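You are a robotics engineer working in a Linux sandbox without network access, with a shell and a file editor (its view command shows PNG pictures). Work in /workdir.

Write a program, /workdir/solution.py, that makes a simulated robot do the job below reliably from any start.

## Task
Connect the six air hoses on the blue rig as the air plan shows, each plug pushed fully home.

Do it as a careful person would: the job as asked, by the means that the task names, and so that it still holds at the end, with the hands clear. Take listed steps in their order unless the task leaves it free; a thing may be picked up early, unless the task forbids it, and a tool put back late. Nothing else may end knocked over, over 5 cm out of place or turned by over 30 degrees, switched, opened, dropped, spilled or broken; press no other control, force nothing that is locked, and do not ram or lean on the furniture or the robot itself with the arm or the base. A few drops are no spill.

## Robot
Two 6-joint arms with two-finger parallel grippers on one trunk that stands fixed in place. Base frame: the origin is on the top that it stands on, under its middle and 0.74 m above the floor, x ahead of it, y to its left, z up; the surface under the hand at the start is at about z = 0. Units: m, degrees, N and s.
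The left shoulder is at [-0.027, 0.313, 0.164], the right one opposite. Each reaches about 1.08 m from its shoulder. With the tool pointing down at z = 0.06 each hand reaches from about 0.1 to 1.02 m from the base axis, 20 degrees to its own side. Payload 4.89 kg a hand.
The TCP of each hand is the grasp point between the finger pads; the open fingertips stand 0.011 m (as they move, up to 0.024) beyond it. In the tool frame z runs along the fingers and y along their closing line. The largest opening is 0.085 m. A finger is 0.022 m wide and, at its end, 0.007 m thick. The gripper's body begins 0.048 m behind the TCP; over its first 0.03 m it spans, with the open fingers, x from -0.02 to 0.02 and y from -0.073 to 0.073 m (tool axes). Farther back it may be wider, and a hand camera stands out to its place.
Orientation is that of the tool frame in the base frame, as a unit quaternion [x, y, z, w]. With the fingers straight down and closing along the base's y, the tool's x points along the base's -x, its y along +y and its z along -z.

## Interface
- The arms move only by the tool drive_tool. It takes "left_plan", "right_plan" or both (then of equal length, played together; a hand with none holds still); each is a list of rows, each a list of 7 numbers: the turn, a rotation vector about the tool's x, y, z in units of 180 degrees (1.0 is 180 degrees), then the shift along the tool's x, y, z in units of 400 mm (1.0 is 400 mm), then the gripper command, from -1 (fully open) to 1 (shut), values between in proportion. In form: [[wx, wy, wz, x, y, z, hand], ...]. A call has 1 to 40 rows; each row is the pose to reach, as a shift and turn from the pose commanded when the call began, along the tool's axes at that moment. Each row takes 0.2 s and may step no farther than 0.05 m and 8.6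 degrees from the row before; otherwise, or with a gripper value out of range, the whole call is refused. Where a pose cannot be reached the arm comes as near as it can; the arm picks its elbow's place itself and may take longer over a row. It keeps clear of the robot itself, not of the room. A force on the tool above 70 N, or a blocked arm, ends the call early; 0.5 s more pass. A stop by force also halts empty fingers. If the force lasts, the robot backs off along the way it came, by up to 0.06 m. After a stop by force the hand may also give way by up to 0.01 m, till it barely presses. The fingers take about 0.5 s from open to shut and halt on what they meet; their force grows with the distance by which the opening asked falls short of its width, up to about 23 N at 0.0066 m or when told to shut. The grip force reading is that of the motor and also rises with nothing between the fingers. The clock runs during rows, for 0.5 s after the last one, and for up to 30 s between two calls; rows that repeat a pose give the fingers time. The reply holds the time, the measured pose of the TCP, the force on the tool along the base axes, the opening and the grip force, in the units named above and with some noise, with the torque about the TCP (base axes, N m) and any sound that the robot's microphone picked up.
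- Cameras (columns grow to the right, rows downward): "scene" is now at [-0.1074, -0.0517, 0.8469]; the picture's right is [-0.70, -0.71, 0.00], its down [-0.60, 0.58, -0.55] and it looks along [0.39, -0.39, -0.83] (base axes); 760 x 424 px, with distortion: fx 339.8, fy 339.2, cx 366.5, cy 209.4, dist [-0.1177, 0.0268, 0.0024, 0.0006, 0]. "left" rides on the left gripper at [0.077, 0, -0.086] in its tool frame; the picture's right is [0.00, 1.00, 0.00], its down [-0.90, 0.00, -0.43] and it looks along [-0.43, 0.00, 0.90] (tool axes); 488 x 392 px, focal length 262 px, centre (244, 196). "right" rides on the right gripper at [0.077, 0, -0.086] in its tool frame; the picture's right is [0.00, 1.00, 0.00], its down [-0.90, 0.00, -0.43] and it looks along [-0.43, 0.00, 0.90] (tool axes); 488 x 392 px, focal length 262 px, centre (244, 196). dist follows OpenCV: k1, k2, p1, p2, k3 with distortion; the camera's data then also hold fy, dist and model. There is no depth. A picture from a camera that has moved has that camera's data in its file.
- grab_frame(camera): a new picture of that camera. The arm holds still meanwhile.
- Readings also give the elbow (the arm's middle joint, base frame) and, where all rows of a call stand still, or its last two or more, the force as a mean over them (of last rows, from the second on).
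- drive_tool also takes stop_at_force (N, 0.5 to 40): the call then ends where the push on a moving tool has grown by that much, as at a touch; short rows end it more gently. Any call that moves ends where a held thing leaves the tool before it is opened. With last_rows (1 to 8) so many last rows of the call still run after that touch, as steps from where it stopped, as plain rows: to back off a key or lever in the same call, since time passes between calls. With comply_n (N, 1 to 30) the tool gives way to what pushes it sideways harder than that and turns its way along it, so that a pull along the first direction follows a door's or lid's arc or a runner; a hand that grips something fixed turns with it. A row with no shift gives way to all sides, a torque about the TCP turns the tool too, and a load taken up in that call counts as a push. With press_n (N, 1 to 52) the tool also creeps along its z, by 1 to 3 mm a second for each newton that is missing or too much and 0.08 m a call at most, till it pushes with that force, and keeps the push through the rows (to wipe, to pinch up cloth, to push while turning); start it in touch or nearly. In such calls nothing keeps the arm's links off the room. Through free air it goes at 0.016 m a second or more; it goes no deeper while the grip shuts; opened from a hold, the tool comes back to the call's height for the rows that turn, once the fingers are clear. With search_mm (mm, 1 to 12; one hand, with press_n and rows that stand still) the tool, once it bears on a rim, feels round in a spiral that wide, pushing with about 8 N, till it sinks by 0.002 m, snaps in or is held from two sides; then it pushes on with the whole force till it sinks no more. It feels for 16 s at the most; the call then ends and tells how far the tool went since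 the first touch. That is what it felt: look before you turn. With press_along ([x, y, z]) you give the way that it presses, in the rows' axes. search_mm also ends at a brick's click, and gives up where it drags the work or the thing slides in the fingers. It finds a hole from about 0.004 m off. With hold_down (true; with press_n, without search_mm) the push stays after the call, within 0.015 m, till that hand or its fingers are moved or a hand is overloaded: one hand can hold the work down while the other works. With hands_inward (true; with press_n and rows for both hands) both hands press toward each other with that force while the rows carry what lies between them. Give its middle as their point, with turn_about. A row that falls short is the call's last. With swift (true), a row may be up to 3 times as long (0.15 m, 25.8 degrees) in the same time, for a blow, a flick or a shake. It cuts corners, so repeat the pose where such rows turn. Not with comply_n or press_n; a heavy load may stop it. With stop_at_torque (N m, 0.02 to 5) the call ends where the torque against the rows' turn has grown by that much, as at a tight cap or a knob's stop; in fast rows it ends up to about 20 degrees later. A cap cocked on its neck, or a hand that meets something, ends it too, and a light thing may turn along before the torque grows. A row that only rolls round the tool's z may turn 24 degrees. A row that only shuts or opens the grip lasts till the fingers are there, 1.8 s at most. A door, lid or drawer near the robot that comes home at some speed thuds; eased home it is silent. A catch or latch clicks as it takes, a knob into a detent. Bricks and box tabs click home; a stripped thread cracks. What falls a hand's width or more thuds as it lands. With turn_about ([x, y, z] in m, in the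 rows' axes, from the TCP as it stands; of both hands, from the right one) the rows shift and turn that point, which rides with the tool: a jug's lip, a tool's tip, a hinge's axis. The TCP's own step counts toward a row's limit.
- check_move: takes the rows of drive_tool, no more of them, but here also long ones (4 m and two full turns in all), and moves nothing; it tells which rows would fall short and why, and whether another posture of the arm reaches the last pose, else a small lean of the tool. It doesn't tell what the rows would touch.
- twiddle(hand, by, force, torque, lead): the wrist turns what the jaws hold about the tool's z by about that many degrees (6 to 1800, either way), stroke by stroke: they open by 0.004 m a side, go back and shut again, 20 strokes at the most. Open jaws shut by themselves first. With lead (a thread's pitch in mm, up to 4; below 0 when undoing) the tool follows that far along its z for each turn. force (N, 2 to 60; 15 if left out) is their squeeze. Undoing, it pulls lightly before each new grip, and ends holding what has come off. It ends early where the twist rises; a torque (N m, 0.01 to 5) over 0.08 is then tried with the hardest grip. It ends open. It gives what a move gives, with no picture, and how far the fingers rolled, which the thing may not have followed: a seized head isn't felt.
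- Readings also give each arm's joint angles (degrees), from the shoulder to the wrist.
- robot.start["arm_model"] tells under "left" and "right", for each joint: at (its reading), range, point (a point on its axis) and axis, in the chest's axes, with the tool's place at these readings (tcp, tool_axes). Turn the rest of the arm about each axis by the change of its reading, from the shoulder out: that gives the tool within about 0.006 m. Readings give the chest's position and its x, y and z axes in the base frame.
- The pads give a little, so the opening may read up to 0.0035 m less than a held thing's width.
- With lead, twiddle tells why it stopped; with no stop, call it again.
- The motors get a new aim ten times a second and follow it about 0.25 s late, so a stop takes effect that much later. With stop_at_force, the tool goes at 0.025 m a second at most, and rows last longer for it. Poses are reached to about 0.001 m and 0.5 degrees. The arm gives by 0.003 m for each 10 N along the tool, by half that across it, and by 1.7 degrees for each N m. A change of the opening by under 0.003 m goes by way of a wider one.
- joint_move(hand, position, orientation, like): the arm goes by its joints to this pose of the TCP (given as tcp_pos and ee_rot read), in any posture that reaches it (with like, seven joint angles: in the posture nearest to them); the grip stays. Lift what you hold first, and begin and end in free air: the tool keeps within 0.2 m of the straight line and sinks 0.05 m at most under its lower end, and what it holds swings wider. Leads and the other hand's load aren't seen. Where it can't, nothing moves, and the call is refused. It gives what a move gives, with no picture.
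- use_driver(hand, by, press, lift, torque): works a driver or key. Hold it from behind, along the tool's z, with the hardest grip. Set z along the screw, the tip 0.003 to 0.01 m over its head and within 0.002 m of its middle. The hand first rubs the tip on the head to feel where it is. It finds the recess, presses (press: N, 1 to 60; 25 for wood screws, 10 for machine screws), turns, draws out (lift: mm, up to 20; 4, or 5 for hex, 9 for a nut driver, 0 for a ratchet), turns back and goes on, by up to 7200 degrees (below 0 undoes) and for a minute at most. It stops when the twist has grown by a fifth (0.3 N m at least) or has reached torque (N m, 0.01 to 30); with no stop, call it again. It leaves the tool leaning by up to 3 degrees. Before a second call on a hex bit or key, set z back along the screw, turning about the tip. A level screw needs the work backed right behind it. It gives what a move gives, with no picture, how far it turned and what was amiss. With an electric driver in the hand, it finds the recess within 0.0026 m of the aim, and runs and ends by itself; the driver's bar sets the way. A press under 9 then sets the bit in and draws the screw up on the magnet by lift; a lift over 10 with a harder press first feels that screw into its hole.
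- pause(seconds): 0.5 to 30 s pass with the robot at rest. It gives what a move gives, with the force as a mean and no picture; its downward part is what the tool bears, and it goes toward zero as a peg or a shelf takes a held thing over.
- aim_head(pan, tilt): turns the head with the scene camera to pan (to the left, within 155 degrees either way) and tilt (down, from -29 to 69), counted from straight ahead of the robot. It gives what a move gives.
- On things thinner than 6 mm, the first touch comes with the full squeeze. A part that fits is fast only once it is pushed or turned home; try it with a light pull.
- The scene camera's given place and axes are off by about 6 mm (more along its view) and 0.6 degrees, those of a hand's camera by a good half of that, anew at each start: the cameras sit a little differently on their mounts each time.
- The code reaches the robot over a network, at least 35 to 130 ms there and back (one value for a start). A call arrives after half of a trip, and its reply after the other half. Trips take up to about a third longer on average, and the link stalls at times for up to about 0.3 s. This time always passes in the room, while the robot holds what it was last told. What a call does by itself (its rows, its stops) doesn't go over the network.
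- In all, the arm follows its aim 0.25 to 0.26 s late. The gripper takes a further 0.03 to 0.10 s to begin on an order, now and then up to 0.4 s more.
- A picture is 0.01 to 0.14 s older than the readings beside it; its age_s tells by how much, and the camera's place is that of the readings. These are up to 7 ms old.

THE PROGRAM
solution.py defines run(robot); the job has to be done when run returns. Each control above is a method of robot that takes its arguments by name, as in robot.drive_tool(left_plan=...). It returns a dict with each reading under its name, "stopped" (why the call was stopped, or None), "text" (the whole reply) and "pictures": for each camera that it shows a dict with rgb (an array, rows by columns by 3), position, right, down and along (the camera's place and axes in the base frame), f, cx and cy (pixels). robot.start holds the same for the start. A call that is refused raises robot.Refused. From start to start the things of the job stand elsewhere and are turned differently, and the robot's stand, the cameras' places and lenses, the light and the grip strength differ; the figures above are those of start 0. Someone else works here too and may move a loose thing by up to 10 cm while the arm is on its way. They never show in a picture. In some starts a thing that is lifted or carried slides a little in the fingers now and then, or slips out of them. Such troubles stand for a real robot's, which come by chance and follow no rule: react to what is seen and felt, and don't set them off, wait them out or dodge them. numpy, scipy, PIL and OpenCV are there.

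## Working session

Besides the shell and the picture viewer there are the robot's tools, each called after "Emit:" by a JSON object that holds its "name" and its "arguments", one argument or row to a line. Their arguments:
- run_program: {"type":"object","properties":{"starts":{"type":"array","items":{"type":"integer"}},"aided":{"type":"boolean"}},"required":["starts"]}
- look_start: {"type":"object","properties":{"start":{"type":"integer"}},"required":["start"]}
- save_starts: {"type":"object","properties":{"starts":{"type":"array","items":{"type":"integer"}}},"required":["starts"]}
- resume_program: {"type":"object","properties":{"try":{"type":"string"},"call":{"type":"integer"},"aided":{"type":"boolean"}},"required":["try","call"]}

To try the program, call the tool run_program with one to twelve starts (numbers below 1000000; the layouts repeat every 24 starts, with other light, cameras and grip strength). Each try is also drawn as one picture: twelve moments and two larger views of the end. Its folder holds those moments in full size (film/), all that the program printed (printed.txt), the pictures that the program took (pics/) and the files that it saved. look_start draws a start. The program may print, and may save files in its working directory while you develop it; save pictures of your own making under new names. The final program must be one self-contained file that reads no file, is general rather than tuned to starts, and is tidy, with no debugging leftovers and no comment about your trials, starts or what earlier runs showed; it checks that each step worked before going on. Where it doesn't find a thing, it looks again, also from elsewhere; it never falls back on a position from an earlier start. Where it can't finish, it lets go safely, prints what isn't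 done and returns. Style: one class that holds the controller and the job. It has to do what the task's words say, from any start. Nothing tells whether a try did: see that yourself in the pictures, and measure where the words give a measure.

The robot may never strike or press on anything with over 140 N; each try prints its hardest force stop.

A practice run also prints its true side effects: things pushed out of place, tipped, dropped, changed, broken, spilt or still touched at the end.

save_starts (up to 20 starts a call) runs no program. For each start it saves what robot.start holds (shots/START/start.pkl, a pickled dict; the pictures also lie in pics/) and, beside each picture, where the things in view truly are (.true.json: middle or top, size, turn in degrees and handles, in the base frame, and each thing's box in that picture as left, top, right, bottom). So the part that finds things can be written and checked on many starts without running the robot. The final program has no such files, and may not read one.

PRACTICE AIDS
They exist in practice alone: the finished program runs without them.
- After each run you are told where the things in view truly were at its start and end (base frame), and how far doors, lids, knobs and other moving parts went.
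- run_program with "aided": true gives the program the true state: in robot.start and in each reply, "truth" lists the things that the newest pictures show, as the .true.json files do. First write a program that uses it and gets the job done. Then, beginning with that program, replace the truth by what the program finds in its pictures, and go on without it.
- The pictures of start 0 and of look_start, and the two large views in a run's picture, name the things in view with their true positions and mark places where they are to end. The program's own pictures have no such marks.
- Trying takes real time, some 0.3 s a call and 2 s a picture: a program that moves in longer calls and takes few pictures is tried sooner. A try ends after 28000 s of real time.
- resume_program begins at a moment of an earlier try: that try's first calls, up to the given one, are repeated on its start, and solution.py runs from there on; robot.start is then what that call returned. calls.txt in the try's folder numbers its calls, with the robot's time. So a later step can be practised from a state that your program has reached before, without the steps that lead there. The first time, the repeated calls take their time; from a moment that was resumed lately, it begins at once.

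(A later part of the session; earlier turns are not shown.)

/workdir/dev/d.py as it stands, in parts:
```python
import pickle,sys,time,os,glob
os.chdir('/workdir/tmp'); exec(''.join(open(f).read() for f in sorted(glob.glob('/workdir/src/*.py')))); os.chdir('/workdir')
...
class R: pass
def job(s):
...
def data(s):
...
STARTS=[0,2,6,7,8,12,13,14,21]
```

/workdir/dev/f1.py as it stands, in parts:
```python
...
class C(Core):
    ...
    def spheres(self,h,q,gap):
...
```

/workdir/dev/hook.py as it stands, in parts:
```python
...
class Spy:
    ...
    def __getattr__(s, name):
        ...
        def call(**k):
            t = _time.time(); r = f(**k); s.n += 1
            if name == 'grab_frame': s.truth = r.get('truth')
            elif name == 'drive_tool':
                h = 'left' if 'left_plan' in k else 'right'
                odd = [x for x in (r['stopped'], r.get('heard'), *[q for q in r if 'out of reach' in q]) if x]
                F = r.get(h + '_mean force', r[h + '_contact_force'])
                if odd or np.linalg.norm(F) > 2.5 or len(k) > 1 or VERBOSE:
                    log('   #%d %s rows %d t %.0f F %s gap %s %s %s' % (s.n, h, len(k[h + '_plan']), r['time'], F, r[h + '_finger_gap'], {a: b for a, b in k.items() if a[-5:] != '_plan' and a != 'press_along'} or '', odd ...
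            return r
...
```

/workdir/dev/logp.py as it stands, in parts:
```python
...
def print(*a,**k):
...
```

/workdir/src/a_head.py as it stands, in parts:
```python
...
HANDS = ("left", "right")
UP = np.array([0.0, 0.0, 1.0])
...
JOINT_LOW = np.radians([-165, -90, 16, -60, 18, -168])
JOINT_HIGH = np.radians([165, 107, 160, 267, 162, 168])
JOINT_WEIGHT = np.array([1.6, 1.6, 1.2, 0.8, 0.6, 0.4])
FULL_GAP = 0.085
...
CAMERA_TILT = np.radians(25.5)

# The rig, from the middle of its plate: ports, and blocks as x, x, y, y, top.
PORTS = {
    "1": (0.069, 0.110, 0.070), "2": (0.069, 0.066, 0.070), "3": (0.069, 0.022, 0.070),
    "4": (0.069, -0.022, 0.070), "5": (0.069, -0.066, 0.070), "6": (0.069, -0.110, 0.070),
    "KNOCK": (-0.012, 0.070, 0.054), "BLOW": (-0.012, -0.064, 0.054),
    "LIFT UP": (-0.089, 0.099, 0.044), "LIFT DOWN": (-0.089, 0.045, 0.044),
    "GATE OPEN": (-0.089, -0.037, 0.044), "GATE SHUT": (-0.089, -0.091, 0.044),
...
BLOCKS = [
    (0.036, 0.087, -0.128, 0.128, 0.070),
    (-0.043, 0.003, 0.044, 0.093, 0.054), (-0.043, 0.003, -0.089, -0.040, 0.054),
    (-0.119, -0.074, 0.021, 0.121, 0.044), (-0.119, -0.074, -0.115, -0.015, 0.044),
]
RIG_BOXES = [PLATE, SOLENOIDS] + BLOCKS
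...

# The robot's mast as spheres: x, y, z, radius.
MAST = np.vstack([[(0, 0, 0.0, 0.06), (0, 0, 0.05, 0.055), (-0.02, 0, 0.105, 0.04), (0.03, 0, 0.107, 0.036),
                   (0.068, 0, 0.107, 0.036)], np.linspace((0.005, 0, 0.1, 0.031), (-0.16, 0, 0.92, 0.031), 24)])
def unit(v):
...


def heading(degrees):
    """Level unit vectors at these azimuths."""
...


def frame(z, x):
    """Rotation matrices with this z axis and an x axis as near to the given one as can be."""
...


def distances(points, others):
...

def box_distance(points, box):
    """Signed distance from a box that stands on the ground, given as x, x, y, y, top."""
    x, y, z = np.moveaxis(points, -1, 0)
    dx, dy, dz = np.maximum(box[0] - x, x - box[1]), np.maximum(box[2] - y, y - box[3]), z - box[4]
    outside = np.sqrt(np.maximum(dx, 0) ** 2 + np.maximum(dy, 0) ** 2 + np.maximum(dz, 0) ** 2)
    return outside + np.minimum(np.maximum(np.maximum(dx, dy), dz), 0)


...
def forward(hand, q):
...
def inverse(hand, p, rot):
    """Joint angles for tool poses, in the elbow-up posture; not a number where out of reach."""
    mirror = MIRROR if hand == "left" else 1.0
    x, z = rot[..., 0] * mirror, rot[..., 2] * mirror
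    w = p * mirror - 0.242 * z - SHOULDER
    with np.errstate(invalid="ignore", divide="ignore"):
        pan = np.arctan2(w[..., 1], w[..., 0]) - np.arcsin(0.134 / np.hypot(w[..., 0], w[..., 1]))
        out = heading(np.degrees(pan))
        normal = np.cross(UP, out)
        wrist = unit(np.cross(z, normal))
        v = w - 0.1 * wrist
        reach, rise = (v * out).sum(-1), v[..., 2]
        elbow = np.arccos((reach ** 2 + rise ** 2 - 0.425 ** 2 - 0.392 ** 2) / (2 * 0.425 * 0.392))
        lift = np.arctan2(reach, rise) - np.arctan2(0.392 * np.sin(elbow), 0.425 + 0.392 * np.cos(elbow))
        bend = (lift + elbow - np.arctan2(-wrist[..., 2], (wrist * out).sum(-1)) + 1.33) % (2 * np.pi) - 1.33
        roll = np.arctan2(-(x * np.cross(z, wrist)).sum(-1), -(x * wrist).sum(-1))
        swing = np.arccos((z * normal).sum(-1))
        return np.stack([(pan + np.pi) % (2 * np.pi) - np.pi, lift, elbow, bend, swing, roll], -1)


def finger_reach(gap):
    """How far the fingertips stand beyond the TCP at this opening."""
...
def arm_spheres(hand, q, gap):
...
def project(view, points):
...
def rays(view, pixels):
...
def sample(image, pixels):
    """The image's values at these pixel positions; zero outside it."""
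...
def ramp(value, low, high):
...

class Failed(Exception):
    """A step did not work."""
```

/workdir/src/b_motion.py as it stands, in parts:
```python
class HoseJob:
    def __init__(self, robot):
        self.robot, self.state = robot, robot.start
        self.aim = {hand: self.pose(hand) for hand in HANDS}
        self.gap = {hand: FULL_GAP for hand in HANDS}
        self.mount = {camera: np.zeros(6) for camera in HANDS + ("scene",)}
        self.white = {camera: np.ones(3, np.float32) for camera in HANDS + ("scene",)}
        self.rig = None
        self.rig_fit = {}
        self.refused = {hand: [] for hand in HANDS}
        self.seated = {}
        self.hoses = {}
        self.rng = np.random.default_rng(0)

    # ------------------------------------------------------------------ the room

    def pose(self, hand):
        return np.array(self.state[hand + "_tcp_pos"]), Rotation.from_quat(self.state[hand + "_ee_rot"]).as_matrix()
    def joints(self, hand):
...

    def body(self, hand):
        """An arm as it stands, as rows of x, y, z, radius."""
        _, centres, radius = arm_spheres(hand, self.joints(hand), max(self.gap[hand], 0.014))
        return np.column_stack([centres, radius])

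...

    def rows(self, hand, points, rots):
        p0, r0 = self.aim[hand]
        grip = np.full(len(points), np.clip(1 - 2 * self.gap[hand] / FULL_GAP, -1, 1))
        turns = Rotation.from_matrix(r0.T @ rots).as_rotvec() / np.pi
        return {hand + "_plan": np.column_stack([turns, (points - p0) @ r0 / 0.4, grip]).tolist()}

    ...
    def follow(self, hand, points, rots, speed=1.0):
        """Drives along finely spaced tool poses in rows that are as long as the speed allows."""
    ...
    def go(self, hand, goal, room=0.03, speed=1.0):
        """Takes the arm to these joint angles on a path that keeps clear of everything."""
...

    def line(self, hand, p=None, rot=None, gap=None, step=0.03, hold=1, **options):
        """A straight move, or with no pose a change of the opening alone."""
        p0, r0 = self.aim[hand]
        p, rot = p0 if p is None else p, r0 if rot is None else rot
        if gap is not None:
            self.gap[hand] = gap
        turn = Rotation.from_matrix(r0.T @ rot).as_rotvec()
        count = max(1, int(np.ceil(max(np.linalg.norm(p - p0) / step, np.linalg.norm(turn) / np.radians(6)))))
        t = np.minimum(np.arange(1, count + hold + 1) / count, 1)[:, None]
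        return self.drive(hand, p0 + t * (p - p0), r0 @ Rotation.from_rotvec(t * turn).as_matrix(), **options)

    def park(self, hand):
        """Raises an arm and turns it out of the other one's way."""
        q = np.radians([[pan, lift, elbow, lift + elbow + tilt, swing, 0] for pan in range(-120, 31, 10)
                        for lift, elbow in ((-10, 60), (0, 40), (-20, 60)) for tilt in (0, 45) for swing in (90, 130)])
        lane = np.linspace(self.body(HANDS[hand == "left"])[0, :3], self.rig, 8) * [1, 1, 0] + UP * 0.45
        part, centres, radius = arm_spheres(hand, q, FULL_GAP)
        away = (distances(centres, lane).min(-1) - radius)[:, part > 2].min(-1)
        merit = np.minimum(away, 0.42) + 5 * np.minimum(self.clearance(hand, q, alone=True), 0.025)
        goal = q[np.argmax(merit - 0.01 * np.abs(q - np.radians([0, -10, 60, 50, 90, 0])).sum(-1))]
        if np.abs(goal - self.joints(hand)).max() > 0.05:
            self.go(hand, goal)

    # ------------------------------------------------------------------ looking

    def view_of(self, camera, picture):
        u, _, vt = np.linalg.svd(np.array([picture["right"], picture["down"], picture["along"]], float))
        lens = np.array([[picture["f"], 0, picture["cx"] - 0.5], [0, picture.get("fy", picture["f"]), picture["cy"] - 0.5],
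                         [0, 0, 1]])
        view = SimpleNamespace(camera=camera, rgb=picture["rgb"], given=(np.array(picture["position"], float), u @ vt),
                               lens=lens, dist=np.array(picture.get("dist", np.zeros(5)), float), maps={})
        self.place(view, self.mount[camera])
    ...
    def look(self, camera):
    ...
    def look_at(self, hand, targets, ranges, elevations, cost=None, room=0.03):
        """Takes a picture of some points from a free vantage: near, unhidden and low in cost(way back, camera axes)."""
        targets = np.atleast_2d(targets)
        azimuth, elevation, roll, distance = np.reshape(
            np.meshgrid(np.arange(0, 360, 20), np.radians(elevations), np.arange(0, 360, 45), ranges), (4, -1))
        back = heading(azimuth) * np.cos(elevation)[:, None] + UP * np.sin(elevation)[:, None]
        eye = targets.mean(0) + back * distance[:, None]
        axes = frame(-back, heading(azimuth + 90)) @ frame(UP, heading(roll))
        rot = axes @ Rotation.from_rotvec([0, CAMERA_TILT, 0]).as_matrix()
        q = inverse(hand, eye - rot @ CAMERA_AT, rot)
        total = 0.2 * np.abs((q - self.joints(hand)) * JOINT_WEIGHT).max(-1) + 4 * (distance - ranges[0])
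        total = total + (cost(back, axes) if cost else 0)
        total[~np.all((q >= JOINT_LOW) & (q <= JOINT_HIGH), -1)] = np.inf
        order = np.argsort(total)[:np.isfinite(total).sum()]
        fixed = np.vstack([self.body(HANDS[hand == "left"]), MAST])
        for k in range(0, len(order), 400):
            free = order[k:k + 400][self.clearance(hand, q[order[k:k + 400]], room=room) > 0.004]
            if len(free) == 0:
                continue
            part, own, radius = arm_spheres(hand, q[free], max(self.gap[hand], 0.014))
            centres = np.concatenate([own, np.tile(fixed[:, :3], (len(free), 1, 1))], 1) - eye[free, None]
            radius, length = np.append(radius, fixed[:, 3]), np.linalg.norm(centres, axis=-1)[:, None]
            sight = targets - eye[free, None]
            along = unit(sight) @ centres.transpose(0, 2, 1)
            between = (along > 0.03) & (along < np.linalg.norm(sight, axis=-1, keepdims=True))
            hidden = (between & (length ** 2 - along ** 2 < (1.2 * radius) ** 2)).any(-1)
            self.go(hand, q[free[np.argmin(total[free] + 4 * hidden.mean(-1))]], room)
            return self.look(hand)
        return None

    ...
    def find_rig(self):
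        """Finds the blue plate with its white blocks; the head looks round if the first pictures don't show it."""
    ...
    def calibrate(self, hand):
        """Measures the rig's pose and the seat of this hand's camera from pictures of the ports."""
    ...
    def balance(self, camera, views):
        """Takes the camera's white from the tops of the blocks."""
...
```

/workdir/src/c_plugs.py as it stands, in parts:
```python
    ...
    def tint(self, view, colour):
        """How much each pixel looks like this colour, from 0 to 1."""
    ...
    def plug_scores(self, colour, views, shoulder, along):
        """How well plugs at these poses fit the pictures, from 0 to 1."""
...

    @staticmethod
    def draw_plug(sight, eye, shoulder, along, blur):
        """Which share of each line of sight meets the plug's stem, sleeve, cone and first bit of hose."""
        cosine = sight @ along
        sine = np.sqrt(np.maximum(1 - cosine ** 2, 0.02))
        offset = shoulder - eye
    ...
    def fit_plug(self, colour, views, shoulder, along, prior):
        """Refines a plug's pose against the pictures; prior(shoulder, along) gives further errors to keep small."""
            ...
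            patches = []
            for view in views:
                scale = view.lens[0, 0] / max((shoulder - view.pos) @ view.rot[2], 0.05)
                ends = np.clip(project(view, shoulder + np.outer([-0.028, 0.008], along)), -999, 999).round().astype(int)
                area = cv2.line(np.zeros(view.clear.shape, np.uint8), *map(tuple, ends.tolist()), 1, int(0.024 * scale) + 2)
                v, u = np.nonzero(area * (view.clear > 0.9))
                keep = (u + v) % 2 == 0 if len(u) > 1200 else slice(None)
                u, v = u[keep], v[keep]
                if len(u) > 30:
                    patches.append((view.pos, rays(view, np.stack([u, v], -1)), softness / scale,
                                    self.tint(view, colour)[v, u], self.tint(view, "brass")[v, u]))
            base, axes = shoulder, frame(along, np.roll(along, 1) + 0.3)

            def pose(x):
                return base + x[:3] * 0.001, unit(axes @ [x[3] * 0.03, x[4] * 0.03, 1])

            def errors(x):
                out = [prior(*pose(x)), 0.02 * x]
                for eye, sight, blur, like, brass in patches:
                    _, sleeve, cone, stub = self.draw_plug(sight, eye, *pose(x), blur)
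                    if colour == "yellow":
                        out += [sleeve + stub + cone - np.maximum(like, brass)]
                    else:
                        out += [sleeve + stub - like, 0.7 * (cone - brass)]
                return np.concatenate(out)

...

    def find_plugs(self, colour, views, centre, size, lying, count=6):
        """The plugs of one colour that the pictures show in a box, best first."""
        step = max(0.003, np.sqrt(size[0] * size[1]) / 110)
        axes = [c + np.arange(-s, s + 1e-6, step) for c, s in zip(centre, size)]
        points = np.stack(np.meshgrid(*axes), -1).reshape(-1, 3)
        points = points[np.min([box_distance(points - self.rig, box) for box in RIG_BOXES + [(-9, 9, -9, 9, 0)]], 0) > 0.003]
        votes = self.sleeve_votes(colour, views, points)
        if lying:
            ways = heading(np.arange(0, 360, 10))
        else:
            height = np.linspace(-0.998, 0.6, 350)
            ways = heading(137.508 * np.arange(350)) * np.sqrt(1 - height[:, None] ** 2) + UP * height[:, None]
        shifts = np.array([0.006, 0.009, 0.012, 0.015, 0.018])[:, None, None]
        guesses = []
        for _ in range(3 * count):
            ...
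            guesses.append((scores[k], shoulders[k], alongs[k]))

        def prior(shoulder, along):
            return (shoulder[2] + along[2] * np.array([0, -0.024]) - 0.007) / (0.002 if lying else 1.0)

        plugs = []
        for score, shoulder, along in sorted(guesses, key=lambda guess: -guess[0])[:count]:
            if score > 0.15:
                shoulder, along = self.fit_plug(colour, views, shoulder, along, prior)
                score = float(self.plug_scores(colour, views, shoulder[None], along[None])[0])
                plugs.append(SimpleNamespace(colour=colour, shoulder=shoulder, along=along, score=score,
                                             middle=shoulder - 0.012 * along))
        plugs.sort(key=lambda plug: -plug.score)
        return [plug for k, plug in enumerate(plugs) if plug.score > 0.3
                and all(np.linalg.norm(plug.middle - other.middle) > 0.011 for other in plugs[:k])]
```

View /workdir/tmp/m.png

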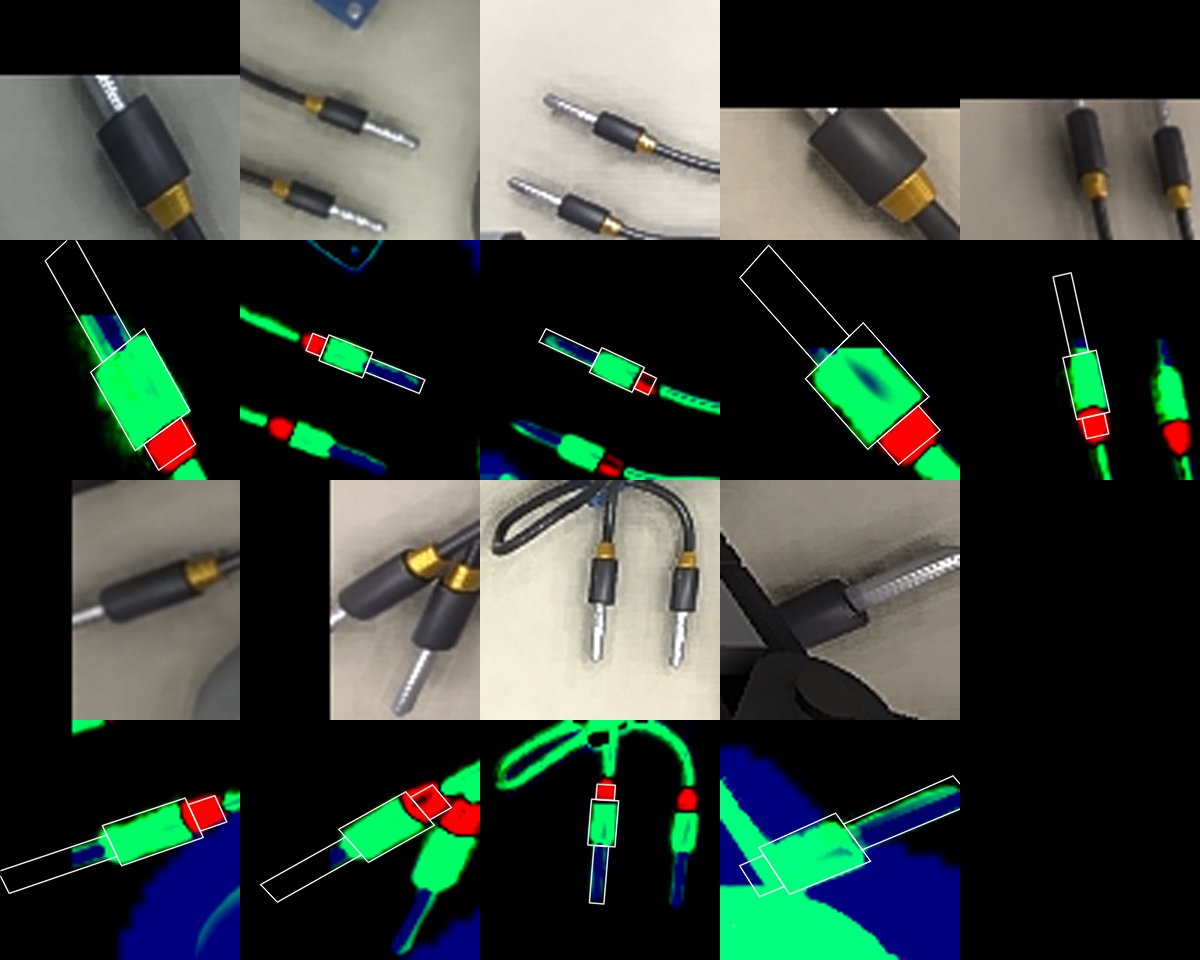

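```bash
cd /workdir; python3 - <<'EOF'
s=open('src/b_motion.py').read()
a=s.index('    def body('); b=s.index('    def rows(')
s=s[:a]+'''    def body(self, hand, q=None):
        """An arm as it stands, or at these joint angles, as rows of x, y, z, radius."""
        _, centres, radius = arm_spheres(hand, self.joints(hand) if q is None else q, max(self.gap[hand], PLUG_WIDTH))
        return np.column_stack([centres, radius])

    def seated_plugs(self, hand):
        """The plugs that are home, as rows of x, y, z, radius."""
        return np.reshape([(*self.port(name, hand) + UP * z, radius) for name in self.seated
                           for z, radius in ((0.007, 0.0075), (0.017, 0.0075), (0.028, 0.0055))], (-1, 4))

    def hose_points(self, but=None):
        """The hoses that stand on the rig, as rows of x, y, z, radius."""
        return np.reshape([(*p, 0.003) for colour, hose in self.hoses.items() if colour != but for p in hose], (-1, 4))

    def off_rig(self, points):
        return np.min([box_distance(points - self.rig, box) for box in RIG_BOXES], 0)

    def off_card(self, points):
        x, y, z = np.moveaxis(points - self.rig, -1, 0)
        return 0.91 * box_distance(np.stack([x - 0.45 * z, y, z], -1), (0.128, 1.0, -0.33, 0.33, 0.27))

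    def margins(self, hand, q, gap=None, room=0.0, alone=False, but=None):
        """The arm's free distance from each kind of obstacle, in columns.

        With room, further columns ask for that much more, also from the hoses but one.
        Alone, the other arm counts as parked.
        """
        flat = np.reshape(q, (-1, 6))
        out = np.full((len(flat), 16), -1.0)
        valid = np.flatnonzero(np.all((flat >= JOINT_LOW) & (flat <= JOINT_HIGH), -1))
        second = HANDS[hand == "left"]
        other = self.body(second, self.parking.get(second) if alone else None)
        for rows in np.array_split(valid, len(valid) // 400 + 1) if len(valid) else []:
            part, p, r = arm_spheres(hand, flat[rows], max(self.gap[hand] if gap is None else gap, PLUG_WIDTH))
            rel, moving, outer, links = p - self.rig, part > 0, part > 2, r + np.where(part < 4, 0.012, 0.0)
            own = np.linalg.norm(p[:, outer, None] - p[:, None, part < 3], axis=-1) - r[part < 3]
            refused = np.reshape(self.refused[hand] + [np.full(6, 9.0)], (-1, 6))
            table, rig, mast, arm, *rest, hoses = [m.min(-1) for m in (
                (p[..., 2] - links)[:, outer],
                self.off_rig(p[:, outer]) - links[outer],
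                off_spheres(p, MAST) - r - np.where(part < 4, 0.03, 0.012),
                off_spheres(p, other) - r - 0.05,
                (np.minimum(0.366 - rel[..., 0], rel[..., 1] + 0.516) - r)[:, moving],
                (box_distance(rel, (-1.5, -0.495, -0.6, -0.12, 0.92)) - r)[:, moving],
                (self.off_card(p) - links)[:, moving],
                own[..., part[part < 3] < 2].min(-1) - r[outer] - 0.035,
                (own[..., part[part < 3] == 2].min(-1) - r[outer] - 0.025)[:, part[outer] > 3],
                0.2 * distances(flat[rows] * JOINT_WEIGHT, refused * JOINT_WEIGHT) - 0.025,
                off_spheres(p[:, outer], self.seated_plugs(hand)) - links[outer],
                off_spheres(p[:, outer], self.hose_points(but) if room else MAST[:0]) - r[outer])]
            out[rows] = np.column_stack([table, rig, mast, arm, *rest, table - room, rig - room, mast - room / 3,
                                         arm - room / 2, hoses - room])
        return out.reshape(np.shape(q)[:-1] + (16,))

    def clearance(self, hand, q, **options):
        return self.margins(hand, q, **options).min(-1)

    # ------------------------------------------------------------------ moving

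    def route(self, start, goal, scale, margins, turns=600):
        """Fine steps from start to goal with no margin below zero, by a tree from each end; None if none is found.

        A margin that is below zero at an end may be as low near that end.
        """
        ends = np.array([start, goal]) * scale
        slack = np.minimum(margins(ends / scale) - 0.002, 0)
        if slack.min() < -0.5:
            return None

        def edge(a, b):
            return np.linspace(a, b, int(np.abs(b - a).max() / 0.035) + 2)

        def free(steps):
            near = ramp(np.abs(steps[:, None] - ends).max(-1), 0.8, 0.25)
            return (margins(steps / scale) >= (near[..., None] * slack).min(1)).all(-1)

        path = list(ends) if free(edge(*ends)).all() else None
        trees = [[[ends[0]]], [[ends[1]]]]
        for turn in range(0 if path else turns):
            tree, far_tree = trees[turn % 2], trees[1 - turn % 2]
            target = ends[0] + (ends[1] - ends[0]) * self.rng.random() + self.rng.normal(size=len(start)) * (0.2 + turn / 300)
            branch = min(tree, key=lambda nodes: np.linalg.norm(nodes[-1] - target))
            steps = edge(branch[-1], target)[:30]
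            last = np.argmin(np.append(free(steps), False)) - 2
            if last < 1:
                continue
            tree.append(branch + [steps[last]])
            far = min(far_tree, key=lambda nodes: np.linalg.norm(nodes[-1] - steps[last]))
            if free(edge(steps[last], far[-1])).all():
                path = (tree[-1] + far[::-1])[::-1 if turn % 2 else 1]
                for _ in range(40):
                    s, t = np.sort(self.rng.uniform(0, len(path) - 1, 2))
                    a, b = [path[int(u)] + u % 1 * (path[int(u) + 1] - path[int(u)]) for u in (s, t)]
                    if int(s) < int(t) and free(edge(a, b)).all():
                        path = path[:int(s) + 1] + [a, b] + path[int(t) + 1:]
                break
        return path and np.concatenate([edge(a, b)[1:] for a, b in zip(path, path[1:])]) / scale

'''+s[b:]
a=s.index('    def go('); b=s.index('    def line(')
s=s[:a]+'''    def go(self, hand, goal, room=0.03):
        """Takes the empty hand to these joint angles on a path that keeps clear of everything."""
        for share in (1, 1, 0.5, 0.2, 0.2):
            steps = self.route(self.joints(hand), goal, JOINT_WEIGHT, lambda q: self.margins(hand, q, room=room * share))
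            if steps is None:
                continue
            if self.follow(hand, *forward(hand, steps)):
                return
            if self.state["stopped"]:
                raise Failed("the %s arm was stopped: %s" % (hand, self.state["stopped"]))
        raise Failed("no free way for the %s arm" % hand)

'''+s[b:]
a=s.index('    def park('); b=s.index('    # ------------------------------------------------------------------ looking')
s=s[:a]+'''    def choose_parking(self):
        """For each arm, a raised posture out of the other one's way."""
        q = np.radians([[pan, lift, elbow, lift + elbow + tilt, swing, 0] for pan in range(-120, 31, 10)
                        for lift, elbow in ((-10, 60), (0, 40), (-20, 60)) for tilt in (0, 45) for swing in (90, 130)])
        for hand in HANDS:
            lane = np.linspace(self.body(HANDS[hand == "left"])[0, :3], self.rig, 8) * [1, 1, 0] + UP * 0.45
            part, centres, radius = arm_spheres(hand, q, FULL_GAP)
            away = (distances(centres, lane).min(-1) - radius)[:, part > 2].min(-1)
            merit = np.minimum(away, 0.42) + 5 * np.minimum(self.clearance(hand, q, alone=True), 0.025)
            self.parking[hand] = q[np.argmax(merit - 0.01 * np.abs(q - np.radians([0, -10, 60, 50, 90, 0])).sum(-1))]

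    def park(self, hand):
        if np.abs(self.parking[hand] - self.joints(hand)).max() > 0.05:
            self.go(hand, self.parking[hand])

'''+s[b:]
s=s.replace('''        self.seated = {}
''','''        self.parking = {}
        self.seated = {}
''')
s=s.replace('''Rotation.from_rotvec([0, CAMERA_TILT, 0]).as_matrix()''','''Rotation.from_rotvec([0, CAMERA_TILT - (0.17 if self.gap[hand] < 0.05 else 0.04), 0]).as_matrix()''')
s=s.replace('''        fixed = np.vstack([self.body(HANDS[hand == "left"]), MAST])''','''        fixed = np.vstack([self.body(HANDS[hand == "left"]), MAST, self.seated_plugs(hand)])''')
s=s.replace("max(self.gap[hand], 0.014)","max(self.gap[hand], PLUG_WIDTH)")
open('src/b_motion.py','w').write(s)

s=open('src/a_head.py').read()
s=s.replace('''def box_distance(''','''def off_spheres(points, spheres):
    """The distance of each point from the nearest of these spheres, given as rows of x, y, z, radius."""
    return (distances(points, spheres[:, :3]) - spheres[:, 3]).min(-1, initial=1.0)


def box_distance(''')
s=s.replace('''
# The robot's mast''','''PLUG_WIDTH = 0.014
HOSE_LENGTH = 0.31
# Ways to hold a plug: the tool's lean from square to it in degrees, and 1 with the camera toward its tip.
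GRIPS = [(20, -1), (30, -1), (40, -1), (48, 1), (55, 1), (62, 1)]
GRASP_GAP = 0.026
# How far from the first plug the second one is stood on the block.
STAND = 0.023

# The robot's mast''')
s=s.replace('''class Failed(''','''def plug_frame(azimuth, pitch):
    """Axes of a held plug (toward the hand's side, across, toward the tip); it points down at pitch 0."""
    level, pitch = heading(np.degrees(azimuth)), np.asarray(pitch)[..., None]
    return frame(level * np.sin(pitch) - UP * np.cos(pitch), level * np.cos(pitch) + UP * np.sin(pitch))


def grip_pose(lean, face, deep):
    """The tool's place and axes in the plug's frame; unless deep, the fingers end above the sleeve's far side."""
    s, c = np.sin(np.radians(lean)), np.cos(np.radians(lean))
    z = np.array([-c, 0, s])
    fingertip = np.array([0.011 * s - (0.011 if deep else 0.006), 0, -0.004 - 0.011 * c])
    return fingertip - finger_reach(PLUG_WIDTH) * z, frame(z, face * np.array([s, 0, c]))


def hose_curve(start, end, end_way=UP):
    """The arch of a hose that rises from start and meets end along end_way."""
    t = np.linspace(0, 1, 31)[:, None]
    rise = np.linspace(0.02, 0.25, 47)[:, None, None]
    curves = ((1 - t) ** 3 * start + 3 * t * (1 - t) ** 2 * (start + rise * UP)
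              + 3 * t ** 2 * (1 - t) * (end + rise * end_way) + t ** 3 * end)
    return curves[np.abs(np.linalg.norm(np.diff(curves, axis=1), axis=-1).sum(-1) - HOSE_LENGTH).argmin()]


def wrap(angle):
    return (angle + np.pi) % (2 * np.pi) - np.pi


class Failed(''')
s=s.replace("(pan + np.pi) % (2 * np.pi) - np.pi","wrap(pan)")
open('src/a_head.py','w').write(s)

s=open('src/c_plugs.py').read()
s=s.replace('''                if len(u) > 30:
                    patches.append((view.pos, rays(view, np.stack([u, v], -1)), softness / scale,
                                    self.tint(view, colour)[v, u], self.tint(view, "brass")[v, u]))
''','''                if len(u) < 30:
                    continue
                sight, blur = rays(view, np.stack([u, v], -1)), softness / scale
                weight = 1 - self.draw_plug(sight, view.pos, shoulder + 0.001 * along, along, blur)[0] * (colour == "black")
                for name in [name for name in self.seated if self.seated[name] == colour]:
                    weight *= ramp(sum(self.draw_plug(sight, view.pos, self.port(name, view.camera), -UP, 0.001)), 0.2, 0.02)
                patches.append((view.pos, sight, blur, weight, self.tint(view, colour)[v, u], self.tint(view, "brass")[v, u]))
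''')
s=s.replace("for eye, sight, blur, like, brass in patches","for eye, sight, blur, weight, like, brass in patches")
s=s.replace("out += [sleeve + stub + cone - np.maximum(like, brass)]","out += [weight * (sleeve + stub + cone - np.maximum(like, brass))]")
s=s.replace("out += [sleeve + stub - like, 0.7 * (cone - brass)]","out += [weight * (sleeve + stub - like), 0.7 * weight * (cone - brass)]")
s=s.replace('''        points = points[np.min([box_distance(points - self.rig, box) for box in RIG_BOXES + [(-9, 9, -9, 9, 0)]], 0) > 0.003]
''','''        seated = self.seated_plugs(views[-1].camera)
        points = points[np.minimum(np.minimum(self.off_rig(points), points[:, 2]), off_spheres(points, seated)) > 0.003]
''')
s=s.replace('''        return [plug for k, plug in enumerate(plugs) if plug.score > 0.3
''','''        return [plug for k, plug in enumerate(plugs) if plug.score > 0.3 and off_spheres(plug.middle, seated) > 0.002
''')
open('src/c_plugs.py','w').write(s)
EOF
cat > src/d_job.py <<'EOF'

    # ------------------------------------------------------------------ choosing a grasp

    def brushing(self, hand, q, gap, hose):
        """A cost for how deeply the hand would push into a hose."""
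        part, centres, radius = arm_spheres(hand, np.nan_to_num(q), gap)
        depth = (radius[part > 2, None] + 0.007 - distances(centres[..., part > 2, :], hose)).max(-2)
        stiffness = 1 + np.abs(np.linspace(-1, 1, len(hose))) ** 4
        return 30 * np.maximum(depth * stiffness, 0).max(-1)

    def pose_costs(self, hand, points, rots, gap, hoses):
        """For rows of poses that the hand passes through: how tight they are; infinite where one isn't possible."""
        q = inverse(hand, points, rots)
        margins = self.margins(hand, q, gap=gap, alone=True).min(-2)
        cost = 0.5 * ramp(margins[..., 2:9].min(-1), 0.025, 0) + 0.5 * ramp(np.abs(np.sin(q[..., 4])).min(-1), 0.55, 0.3)
        cost += sum(self.brushing(hand, q, gap, hose).max(-1) for hose in hoses)
        return np.where((margins.min(-1) >= 0) & (np.abs(np.diff(q, axis=-2)).max((-1, -2)) < 1), cost, np.inf)

    def stand_for(self, hand, port, natural):
        """Where beside a port the second plug can be stood, given the way that it hangs: cost and direction."""
        turns = np.arange(-60, 61, 10)
        ways = heading(natural[:, None] + turns)
        spots = self.port(port, hand) + STAND * ways
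        edge = np.min([box_distance((spots - self.rig) * [1, 1, 0] - UP, block) for block in BLOCKS], 0)
        crowd = distances(spots, np.array([self.port(name, hand) for name in PORTS if name != port])).min(-1)
        cost = (turns / 60) ** 2 + 3 * ramp(edge, -0.010, -0.002) + 0.5 * ramp(crowd, 0.035, 0.02)
        cost += ramp(off_spheres(spots, self.seated_plugs(hand)), 0.03, 0.01)
        return cost.min(-1), ways[np.arange(len(ways)), cost.argmin(-1)]

    def options(self, hand, plug, ports, twin_side):
        """Ways to take this plug with this hand and push it into one of these ports, each with a cost."""
        first, others = len(ports) == 2, [hose for colour, hose in self.hoses.items() if colour != plug.colour]
        around = frame(UP, heading(np.arange(0, 360, 15)))
        frames = frame(plug.along, UP + [1e-3, 0, 0]) @ around
        azimuths = np.radians(np.arange(0, 360, 10))
        upright = plug_frame(azimuths, 0.0)
        found = []
        for lean, face in GRIPS:
            deep = plug.middle[2] > 0.03
            at, axes = grip_pose(lean, face, deep)
            back = -axes[:, 2]
            way_in = at + np.outer([0, 0.035, 0.075], back)
            take = self.pose_costs(hand, plug.shoulder + way_in @ frames.transpose(0, 2, 1), (frames @ axes)[:, None],
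                                   GRASP_GAP, others + [self.hoses[plug.colour]] * 3 * (not first) if not first else others)
            if np.isinf(take).all():
                continue
            for port in ports:
                home = self.port(port, hand)
                way = at + np.array([0.075 * back, 0.03 * back, [0, 0, -0.001], [0, 0, -0.04], [0, 0, -0.08]])
                partner = self.port(next(name for name in PLAN[plug.colour] if name != port), hand)
                own = [] if first else [hose_curve(partner + 0.032 * UP, home + 0.032 * UP)]
                put = self.pose_costs(hand, home + way @ upright.transpose(0, 2, 1), (upright @ axes)[:, None],
                                      GRASP_GAP, others + own)
                stands = np.zeros((len(azimuths), 3))
                cost = take[:, None] + put + 0.002 * abs(lean - 45)
                if first:
                    stand_cost, stands = self.stand_for(hand, port, np.degrees(azimuths) - twin_side * 105)
                    cost += stand_cost + 0.3 * (1 - stands @ unit((partner - home) * [1, 1, 0])) + 0.7 * ports.index(port)
                else:
                    turn = wrap(azimuths - np.arctan2(frames[:, 1, 0], frames[:, 0, 0])[:, None])
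                    cost += 0.15 * turn ** 2 + 0.4 * np.abs(frames[:, 2, 0, None])
                for i, k in zip(*np.unravel_index(np.argsort(cost, None)[:3], cost.shape)):
                    if np.isfinite(cost[i, k]):
                        found.append(SimpleNamespace(cost=cost[i, k], hand=hand, plug=plug, frame=frames[i], at=at, axes=axes,
                                                     port=port, azimuth=azimuths[k], stand=stands[k], first=first))
        return found

    def clutter(self, plug, views):
        """How much of other hoses and plugs shows where the fingers would come down, or lies over this plug."""
        axes = frame(plug.along, UP + [1e-3, 0, 0])
        beside = [plug.shoulder + axes @ (-0.003, y, z) for y in (-0.02, -0.016, -0.012, 0.012, 0.016, 0.02)
                  for z in np.arange(-0.030, 0.001, 0.003)]
        over = plug.shoulder + np.outer(np.r_[-0.022:-0.001:0.002, 0.003:0.03:0.002], plug.along)
        shares = []
        for view in views:
            if sample(view.clear, project(view, plug.middle[None]))[0] > 0.9:
                foreign = np.max([self.tint(view, c) for c in PLAN if c not in (plug.colour, "black")], 0)
                any_hose = np.max([foreign, self.tint(view, plug.colour), self.tint(view, "black") * view.clear], 0)
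                shares.append(sample(any_hose, project(view, beside)).mean() + sample(foreign, project(view, over)).mean())
        return min(shares, default=0.0)

    def rank(self, hands, plugs, ports, views):
        """All ways to fit one of these plugs, the best first."""
        ranked = []
        for plug in plugs:
            twin = next((other for other in plugs if other is not plug), None)
            across = np.cross(plug.along, UP)
            side = 1 if twin is None or (twin.middle - plug.middle) @ across > 0 else -1
            extra = 1 - plug.score + (8 * self.clutter(plug, views) if len(ports) == 2 else 0)
            extra += sum(1.5 for colour, place in self.missed if colour == plug.colour and np.linalg.norm(place - plug.middle) < 0.01)
            for hand in hands:
                for option in self.options(hand, plug, ports, side):
                    option.cost += extra + 0.15 * (hand != self.working)
                    ranked.append(option)
        return sorted(ranked, key=lambda option: option.cost)

    # ------------------------------------------------------------------ carrying a plug

    @staticmethod
    def tool_at(option, state):
        """The tool's pose that holds the plug's shoulder at x, y, z with this azimuth and pitch."""
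        axes = plug_frame(state[..., 3], state[..., 4])
        return state[..., :3] + axes @ option.at, axes @ option.axes

    def carry_margins(self, option, states, room):
        """The margins of the arm, of the held plug and of the hose that hangs from it."""
        hand, colour = option.hand, option.plug.colour
        shoulder, pitch = states[:, :3], states[:, 4]
        arm = self.margins(hand, inverse(hand, *self.tool_at(option, states)), gap=PLUG_WIDTH, room=room, alone=True, but=colour)
        load = shoulder[:, None] + plug_frame(states[:, 3], pitch)[:, None, :, 2] * np.array([-0.01, 0.012, 0.028])[:, None]
        if option.first:
            drop = 0.06 + 0.13 * ramp(np.abs(pitch), 0.3, 1.3)
            load = np.concatenate([load, shoulder[:, None] - UP * drop[:, None, None] * np.linspace(0.3, 1, 4)[:, None]], 1)
            slack = np.ones(len(states))
        else:
            slack = 0.215 - np.linalg.norm(shoulder - self.hoses[colour][0] + 0.032 * UP, axis=1)
        width = 0.025 if option.first else 0.008
        solid = np.minimum(np.minimum(self.off_rig(load), self.off_card(load)), load[..., 2])
        solid = np.minimum(solid, off_spheres(load, np.vstack([self.seated_plugs(hand), MAST, self.body(HANDS[hand == "left"])[:4]])))
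        soft = off_spheres(load, self.hose_points(colour)) if room else solid
        return np.column_stack([arm, solid.min(-1) - width, soft.min(-1) - width, slack, 0.1 * (pitch + 0.3), 0.1 * (1.8 - pitch)])

    def carry_route(self, option, start, goal):
        scale = np.array([3, 3, 3, 0.7, 0.7])
        near = start[3] + wrap(goal[3] - start[3])
        for room in (0.012, 0.002, 0.0):
            for azimuth in [near] + [near - np.copysign(2 * np.pi, near - start[3])] * bool(option.first):
                steps = self.route(start, np.r_[goal[:3], azimuth, goal[4]], scale, lambda s: self.carry_margins(option, s, room), 200)
                if steps is not None:
                    return steps
        return None

    def plan_carry(self, option):
        """Finds the way from above the plug's place to above the port, and says whether there is one."""
        hand, across = option.hand, option.frame[:, 1]
        level = unit(np.cross(UP, across))
        azimuth, pitch = np.arctan2(level[1], level[0]), np.arctan2(option.plug.along @ level, -option.plug.along[2])
        home = self.port(option.port, hand)
        goal = np.r_[home + UP * (0.09 if option.first else 0.05) + option.stand * (STAND - 0.009), option.azimuth, 0.0]
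        for rise, share in ((0.2, 0.8), (0.14, 0.6), (0.08, 1.0)) if option.first else ((0.02, 0.0), (0.04, 0.5), (0.012, 1.0)):
            lift = np.linspace(np.r_[option.plug.shoulder + 0.01 * UP, azimuth, pitch],
                               np.r_[option.plug.shoulder + rise * UP, azimuth, pitch * share], 20)
            q = inverse(hand, *self.tool_at(option, lift))
            if self.clearance(hand, q, gap=PLUG_WIDTH, alone=True).min() > -0.002 and np.abs(np.diff(q, axis=0)).max() < 0.5:
                steps = self.carry_route(option, lift[-1], goal)
                if steps is not None:
                    option.path = np.vstack([lift, steps])
                    return True
        return False

    # ------------------------------------------------------------------ the job

    def use(self, hand):
        if self.working != hand:
            self.park(HANDS[hand == "left"])
            self.working = hand

    def survey(self, side):
        """Pictures of the table on one side of the rig."""
        spread = np.array([(x, y, 0) for x in (-0.12, 0, 0.12) for y in (-0.12, 0, 0.12)])
        for x, y in ((-0.03, 0.31), (-0.16, 0.22)):
            centre = self.rig + (x, side * y, 0)
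            for hand in sorted(self.rig_fit, key=lambda h: np.abs(np.linalg.norm(self.body(h)[0, :2] - centre[:2]) - 0.4)):
                self.use(hand)
                self.gap[hand] = FULL_GAP
                view = self.look_at(hand, centre + spread, (0.40, 0.47), (60, 75, 88), lambda back, _: -3 * back[:, 2], 0.05)
                if view is not None:
                    self.overview.append(view)
                    break

    def close_views(self, hand, targets, preferred, elevations):
        """Two pictures of a place from well apart."""
        self.use(hand)
        self.gap[hand] = GRASP_GAP
        views = []

        def cost(back, _):
            return preferred(back) + sum(3 * ramp(back @ unit(view.pos - targets.mean(0)), 0.65, 0.95) for view in views)

        for _ in range(2):
            view = self.look_at(hand, targets, (0.2, 0.25, 0.32), elevations, cost, room=0.02)
            views += [view] if view is not None else []
        if not views:
            raise Failed("no place to look from")
        return views

    def sight_lying(self, colour, ports):
        """Finds a hose on the table, picks the hand for it and takes a close look with that hand."""
        for attempt in range(2):
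            plugs = self.find_plugs(colour, self.overview, self.rig + (-0.07, 0, 0.007), (0.3, 0.53, 0), True)[:2]
            if plugs:
                break
            self.overview = []
            for side in (1, -1):
                self.survey(side)
        ranked = self.rank(self.rig_fit, plugs, ports, self.overview)
        if not ranked:
            raise Failed("no %s plug can be reached" % colour)
        hand, best = ranked[0].hand, ranked[0].plug
        near = np.array([plug.middle for plug in plugs if np.linalg.norm(plug.middle - best.middle) < 0.1])
        views = self.close_views(hand, near, lambda back: 1.5 * np.abs(back @ best.along) - back[:, 2], (45, 60, 75, 88))
        return hand, views, self.find_plugs(colour, views, near.mean(0) * [1, 1, 0] + 0.010 * UP, (0.06, 0.06, 0.003), True)[:2]

    def sight_standing(self, colour, ports):
        """Takes a close look at the free end of a hose whose other plug is home."""
        seated = self.port(next(name for name in PLAN[colour] if name in self.seated))
        guess = self.loose[colour]
        ranked = self.rank(self.rig_fit, [guess], ports, [])
        hand = ranked[0].hand if ranked else self.working
        pair = unit((guess.middle - seated) * [1, 1, 0])
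        targets = guess.shoulder + np.outer([0, -0.015, -0.03], guess.along)
        views = self.close_views(hand, targets, lambda back: 2 * ramp(np.abs(back @ pair), 0.55, 0.9) + back[:, 2], (20, 32, 45, 60))
        for size in (0.035, 0.09):
            plugs = self.find_plugs(colour, views, guess.middle, (size, size, size), False, 3)[:1]
            if plugs:
                self.note_loose(plugs[0])
                break
        return hand, views, plugs

    def note_loose(self, plug):
        """Records where the free plug of a half connected hose is."""
        seated = self.port(next(name for name in PLAN[plug.colour] if name in self.seated))
        self.loose[plug.colour] = plug
        self.hoses[plug.colour] = hose_curve(seated + 0.032 * UP, plug.shoulder - 0.032 * plug.along, -plug.along)

    def take(self, option, views):
        """Looks at the plug once more from just before it, and grips it."""
        hand, plug = option.hand, option.plug
        rot = option.frame @ option.axes
        self.go(hand, inverse(hand, plug.shoulder + option.frame @ option.at - 0.075 * rot[:, 2], rot), room=0.02)
        view = self.look(hand)
        shoulder, along = self.fit_plug(plug.colour, views + [view], plug.shoulder, plug.along, self.lying_prior(option.first))
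        if self.plug_scores(plug.colour, [view], shoulder[None], along[None])[0] < 0.15:
            raise Failed("the %s plug is no longer there" % plug.colour)
        if np.abs(shoulder[2] + along[2] * np.array([0, -0.024]) - 0.007).max() < 0.0015:
            shoulder, along = np.r_[shoulder[:2], 0.007 + self.rig_fit[hand][2]], unit(along * [1, 1, 0])
        axes = frame(along, option.frame[:, 0])
        p, rot = shoulder + axes @ option.at, axes @ option.axes
        self.line(hand, p - 0.03 * rot[:, 2], rot, hold=0)
        self.line(hand, p, step=0.005, hold=2, stop_at_force=8)
        p, rot = self.pose(hand)
        option.at, option.axes = (p - shoulder) @ axes * [1, 0, 1], frame(rot[:, 2] @ axes * [1, 0, 1], rot[:, 0] @ axes * [1, 0, 1])
        if not self.state["stopped"]:
            self.line(hand, gap=0.0, hold=1)
        if not self.holds(hand):
            self.missed.append((plug.colour, plug.middle))
            self.let_go(hand)
            raise Failed("the %s plug was missed" % plug.colour)

    def holds(self, hand):
        return abs(self.state[hand + "_finger_gap"] - PLUG_WIDTH + 0.0005) < 0.002

    def let_go(self, hand):
        """Opens the fingers a little and draws them back along themselves."""
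        self.line(hand, gap=GRASP_GAP - 0.002, hold=1)
        p, rot = self.aim[hand] = self.pose(hand)
        self.line(hand, p - 0.075 * rot[:, 2], step=0.02, hold=0)

    def push_home(self, option):
        """Feels the held plug into its port and presses it till it snaps in."""
        hand, home = option.hand, self.port(option.port, option.hand)

        def pose(offset):
            return self.tool_at(option, np.r_[home + offset, option.azimuth, 0.0])

        if option.first:
            self.line(hand, *pose(0.035 * UP + option.stand * (STAND - 0.009)), step=0.008, hold=0)
        self.line(hand, *pose(0.034 * UP), step=0.006)
        down = (self.aim[hand][1].T @ -UP).tolist()
        self.line(hand, hold=0, press_n=18, search_mm=6, press_along=down)
        snapped = "snap" in str(self.state.get("heard"))
        height = (self.pose(hand)[0] - pose(0 * UP)[0])[2]
        if not snapped and height < 0.02:
            self.line(hand, self.aim[hand][0] - (max(height, 0) + 0.008) * UP, step=0.002, stop_at_force=18)
            snapped = "snap" in str(self.state.get("heard"))
        return snapped

    def plug_in(self, colour):
        """Fits one plug of a hose."""
        ports = [name for name in PLAN[colour] if name not in self.seated]
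        hand, views, plugs = (self.sight_lying if len(ports) == 2 else self.sight_standing)(colour, ports)
        if not plugs:
            self.overview = []
            raise Failed("the %s plug was not found" % colour)
        option = next((o for o in self.rank([hand], plugs, ports, views)[:6] if self.plan_carry(o)), None)
        if option is None:
            raise Failed("no way to fit the %s plug" % colour)
        self.take(option, views)
        if not self.follow(hand, *self.tool_at(option, option.path), speed=0.6) or not self.holds(hand):
            raise Failed("the %s plug was lost on the way" % colour)
        if not self.push_home(option):
            raise Failed("the %s plug did not go in" % colour)
        self.seated[option.port] = colour
        self.let_go(hand)
        if option.first:
            along = unit(-UP - 0.15 * option.stand)
            shoulder = self.port(option.port, hand) + STAND * option.stand - 0.03 * along
            self.note_loose(SimpleNamespace(colour=colour, shoulder=shoulder, along=along, score=1.0, middle=shoulder - 0.012 * along))
        else:
            self.hoses[colour] = hose_curve(*[self.port(name) + 0.032 * UP for name in PLAN[colour]])

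    def prepare(self):
        self.find_rig()
        self.choose_parking()
        self.park("right")
        for hand, side in zip(HANDS, (1, -1)):
            self.use(hand)
            self.overview += self.calibrate(hand)
            self.survey(side)
EOF
python3 - <<'EOF'
s=open('/workdir/src/c_plugs.py').read()
s=s.replace('''        def prior(shoulder, along):
            return (shoulder[2] + along[2] * np.array([0, -0.024]) - 0.007) / (0.002 if lying else 1.0)

''','')
s=s.replace("self.fit_plug(colour, views, shoulder, along, prior)\n","self.fit_plug(colour, views, shoulder, along, self.lying_prior(lying))\n")
s=s.replace('''    def find_plugs(''','''    @staticmethod
    def lying_prior(lying):
        return lambda shoulder, along: (shoulder[2] + along[2] * np.array([0, -0.024]) - 0.007) / (0.002 if lying else 1.0)

    def find_plugs(''')
open('/workdir/src/c_plugs.py','w').write(s)
s=open('/workdir/src/b_motion.py').read()
s=s.replace('''        self.hoses = {}
''','''        self.hoses = {}
        self.loose = {}
        self.missed = []
        self.overview = []
        self.working = None
''')
open('/workdir/src/b_motion.py','w').write(s)
s=open('/workdir/src/a_head.py').read()
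s=s.replace('''# The rig, from''','''# The air plan, from the middle of the rig outward: the valve and the port of each hose.
PLAN = {"green": ("3", "KNOCK"), "black": ("2", "LIFT UP"), "blue": ("1", "LIFT DOWN"),
        "yellow": ("4", "GATE SHUT"), "orange": ("5", "BLOW"), "red": ("6", "GATE OPEN")}

# The rig, from''')
open('/workdir/src/a_head.py','w').write(s)
EOF
cat > dev/q1.py <<'EOF'
exec(open('dev/d.py').read())
def show(o): 
    lean=np.degrees(np.arcsin(o.axes[2,2])); return '%s %s az%.0f lean%.0f f%+.0f c%.2f'%(o.hand[0],o.port,np.degrees(o.azimuth),lean,np.sign(o.axes[2,0]),o.cost)+(' st%.0f'%np.degrees(np.arctan2(o.stand[1],o.stand[0])) if o.first else ' from%.0f'%(np.degrees(np.arctan2(o.frame[1,0],o.frame[0,0]))%360))
for s in (list(map(int,sys.argv[1:])) or STARTS):
    j,views=data(s); j.choose_parking()
    for h in HANDS: j.balance(h,[v for v in views if v.camera==h]); j.aim[h]=forward(h,j.parking[h])
    print('start',s,j.rig)
    for c,ports in PLAN.items():
        P=j.find_plugs(c,views,j.rig+[-0.07,0,0.007],(0.3,0.53,0),True)[:2]
        t=time.time(); r=j.rank(HANDS,P,list(ports),views); t1=time.time()-t
        k,o=next(((k,o) for k,o in enumerate(r[:6]) if j.plan_carry(o)),(-1,None)); line='  %-6s cl%s '%(c,[round(float(j.clutter(p,views)),2) for p in P])
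        line+=(show(o)+' k%d n%d'%(k,len(o.path)) if o else 'NONE %d'%len(r))+' %.1f %.1fs'%(t1,time.time()-t-t1)
        port,stand=(o.port,o.stand) if o else (ports[0],np.array([-1.,0,0]))
        if o: j.working=o.hand
        j.seated[port]=c; along=unit(-UP-0.15*stand); sh=j.port(port)+STAND*stand-0.03*along
        g=SimpleNamespace(colour=c,shoulder=sh,along=along,score=1.0,middle=sh-0.012*along); j.note_loose(g)
        t=time.time(); r=j.rank(HANDS,[g],[p for p in ports if p!=port],[]); t1=time.time()-t
        k,o=next(((k,o) for k,o in enumerate(r[:6]) if j.plan_carry(o)),(-1,None))
        line+=' | '+(show(o)+' k%d n%d'%(k,len(o.path)) if o else 'NONE %d'%len(r))+' %.1f %.1fs'%(t1,time.time()-t-t1)
        if o: j.working=o.hand
        print(line)
        for p in ports: j.seated[p]=c
        j.hoses[c]=hose_curve(*[j.port(n)+0.032*UP for n in ports])
EOF
python3 dev/q1.py
```

```text
start 0 [ 0.3541 -0.5597  0.    ]
  green  cl[0.0, 0.0] r 3 az250 lean48 f+1 c0.53 st145 k0 n51 1.4 0.4s | r KNOCK az70 lean48 f+1 c0.02 from55 k0 n26 0.6 0.0s
  black  cl[0.0, 0.0] l 2 az80 lean30 f-1 c0.35 st-175 k0 n121 0.8 3.7s | r LIFT UP az80 lean40 f-1 c0.43 from95 k0 n35 0.6 0.3s
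  blue   cl[0.28, 0.55] r 1 az100 lean30 f-1 c2.40 st-155 k0 n121 0.9 4.7s | r LIFT DOWN az270 lean40 f-1 c0.90 from235 k0 n40 0.5 0.5s
  yellow cl[0.0, 0.0] r 4 az290 lean48 f+1 c0.18 st-175 k0 n47 1.7 0.1s | r GATE SHUT az240 lean48 f+1 c0.04 from245 k0 n32 0.7 0.0s
  orange cl[0.0, 0.0] r 5 az280 lean48 f+1 c0.11 st175 k0 n64 1.2 0.1s | r BLOW az270 lean40 f-1 c0.01 from265 k0 n25 0.7 0.0s
  red    cl[0.0, 0.0] r 6 az260 lean48 f+1 c0.06 st155 k0 n95 2.2 2.1s | r GATE OPEN az220 lean48 f+1 c0.71 from230 k0 n49 0.7 0.7s
start 2 [ 0.3541 -0.5606  0.    ]
  green  cl[0.0, 0.0] r 3 az70 lean48 f+1 c0.44 st175 k0 n61 0.8 0.0s | r KNOCK az90 lean48 f+1 c0.01 from85 k0 n25 0.5 0.0s
  black  cl[0.0, 0.0] r 2 az70 lean48 f+1 c0.32 st175 k0 n67 1.3 0.6s | r LIFT UP az80 lean40 f-1 c0.27 from85 k0 n38 0.9 0.4s
  blue   cl[0.0, 0.0] r 1 az100 lean48 f+1 c0.17 st-155 k0 n61 1.9 1.0s | r LIFT DOWN az270 lean40 f-1 c0.90 from235 k0 n45 1.0 0.5s
  yellow cl[0.0, 0.0] r 4 az290 lean40 f-1 c0.11 st-175 k0 n64 2.1 0.1s | r GATE SHUT az240 lean48 f+1 c0.04 from245 k0 n32 0.9 0.0s
  orange cl[0.01, 0.0] r 5 az280 lean20 f-1 c0.22 st175 k0 n54 1.0 0.1s | r BLOW az270 lean40 f-1 c0.01 from265 k0 n25 0.7 0.0s
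  red    cl[0.07, 0.0] r 6 az260 lean20 f-1 c0.70 st155 k0 n115 1.5 7.1s | r GATE OPEN az220 lean48 f+1 c0.71 from230 k0 n44 0.7 0.7s
start 6 [ 0.355  -0.3601  0.    ]
  green  cl[0.0, 0.0] r 3 az250 lean20 f-1 c0.56 st145 k0 n109 0.6 2.3s | r KNOCK az70 lean48 f+1 c0.02 from55 k0 n26 0.6 0.0s
  black  cl[0.0, 0.0] r 2 az70 lean48 f+1 c0.40 st165 k0 n75 1.4 1.2s | r LIFT UP az110 lean48 f+1 c0.16 from105 k0 n35 0.8 0.4s
  blue   cl[0.0, 0.01] r 1 az100 lean48 f+1 c0.38 st-155 k0 n68 1.3 2.0s | r LIFT DOWN az90 lean40 f-1 c1.00 from115 k0 n36 0.8 0.5s
  yellow cl[0.0, 0.0] r 4 az280 lean20 f-1 c0.63 st175 k0 n56 0.6 0.1s | r GATE SHUT az290 lean40 f-1 c0.34 from265 k0 n32 0.8 0.0s
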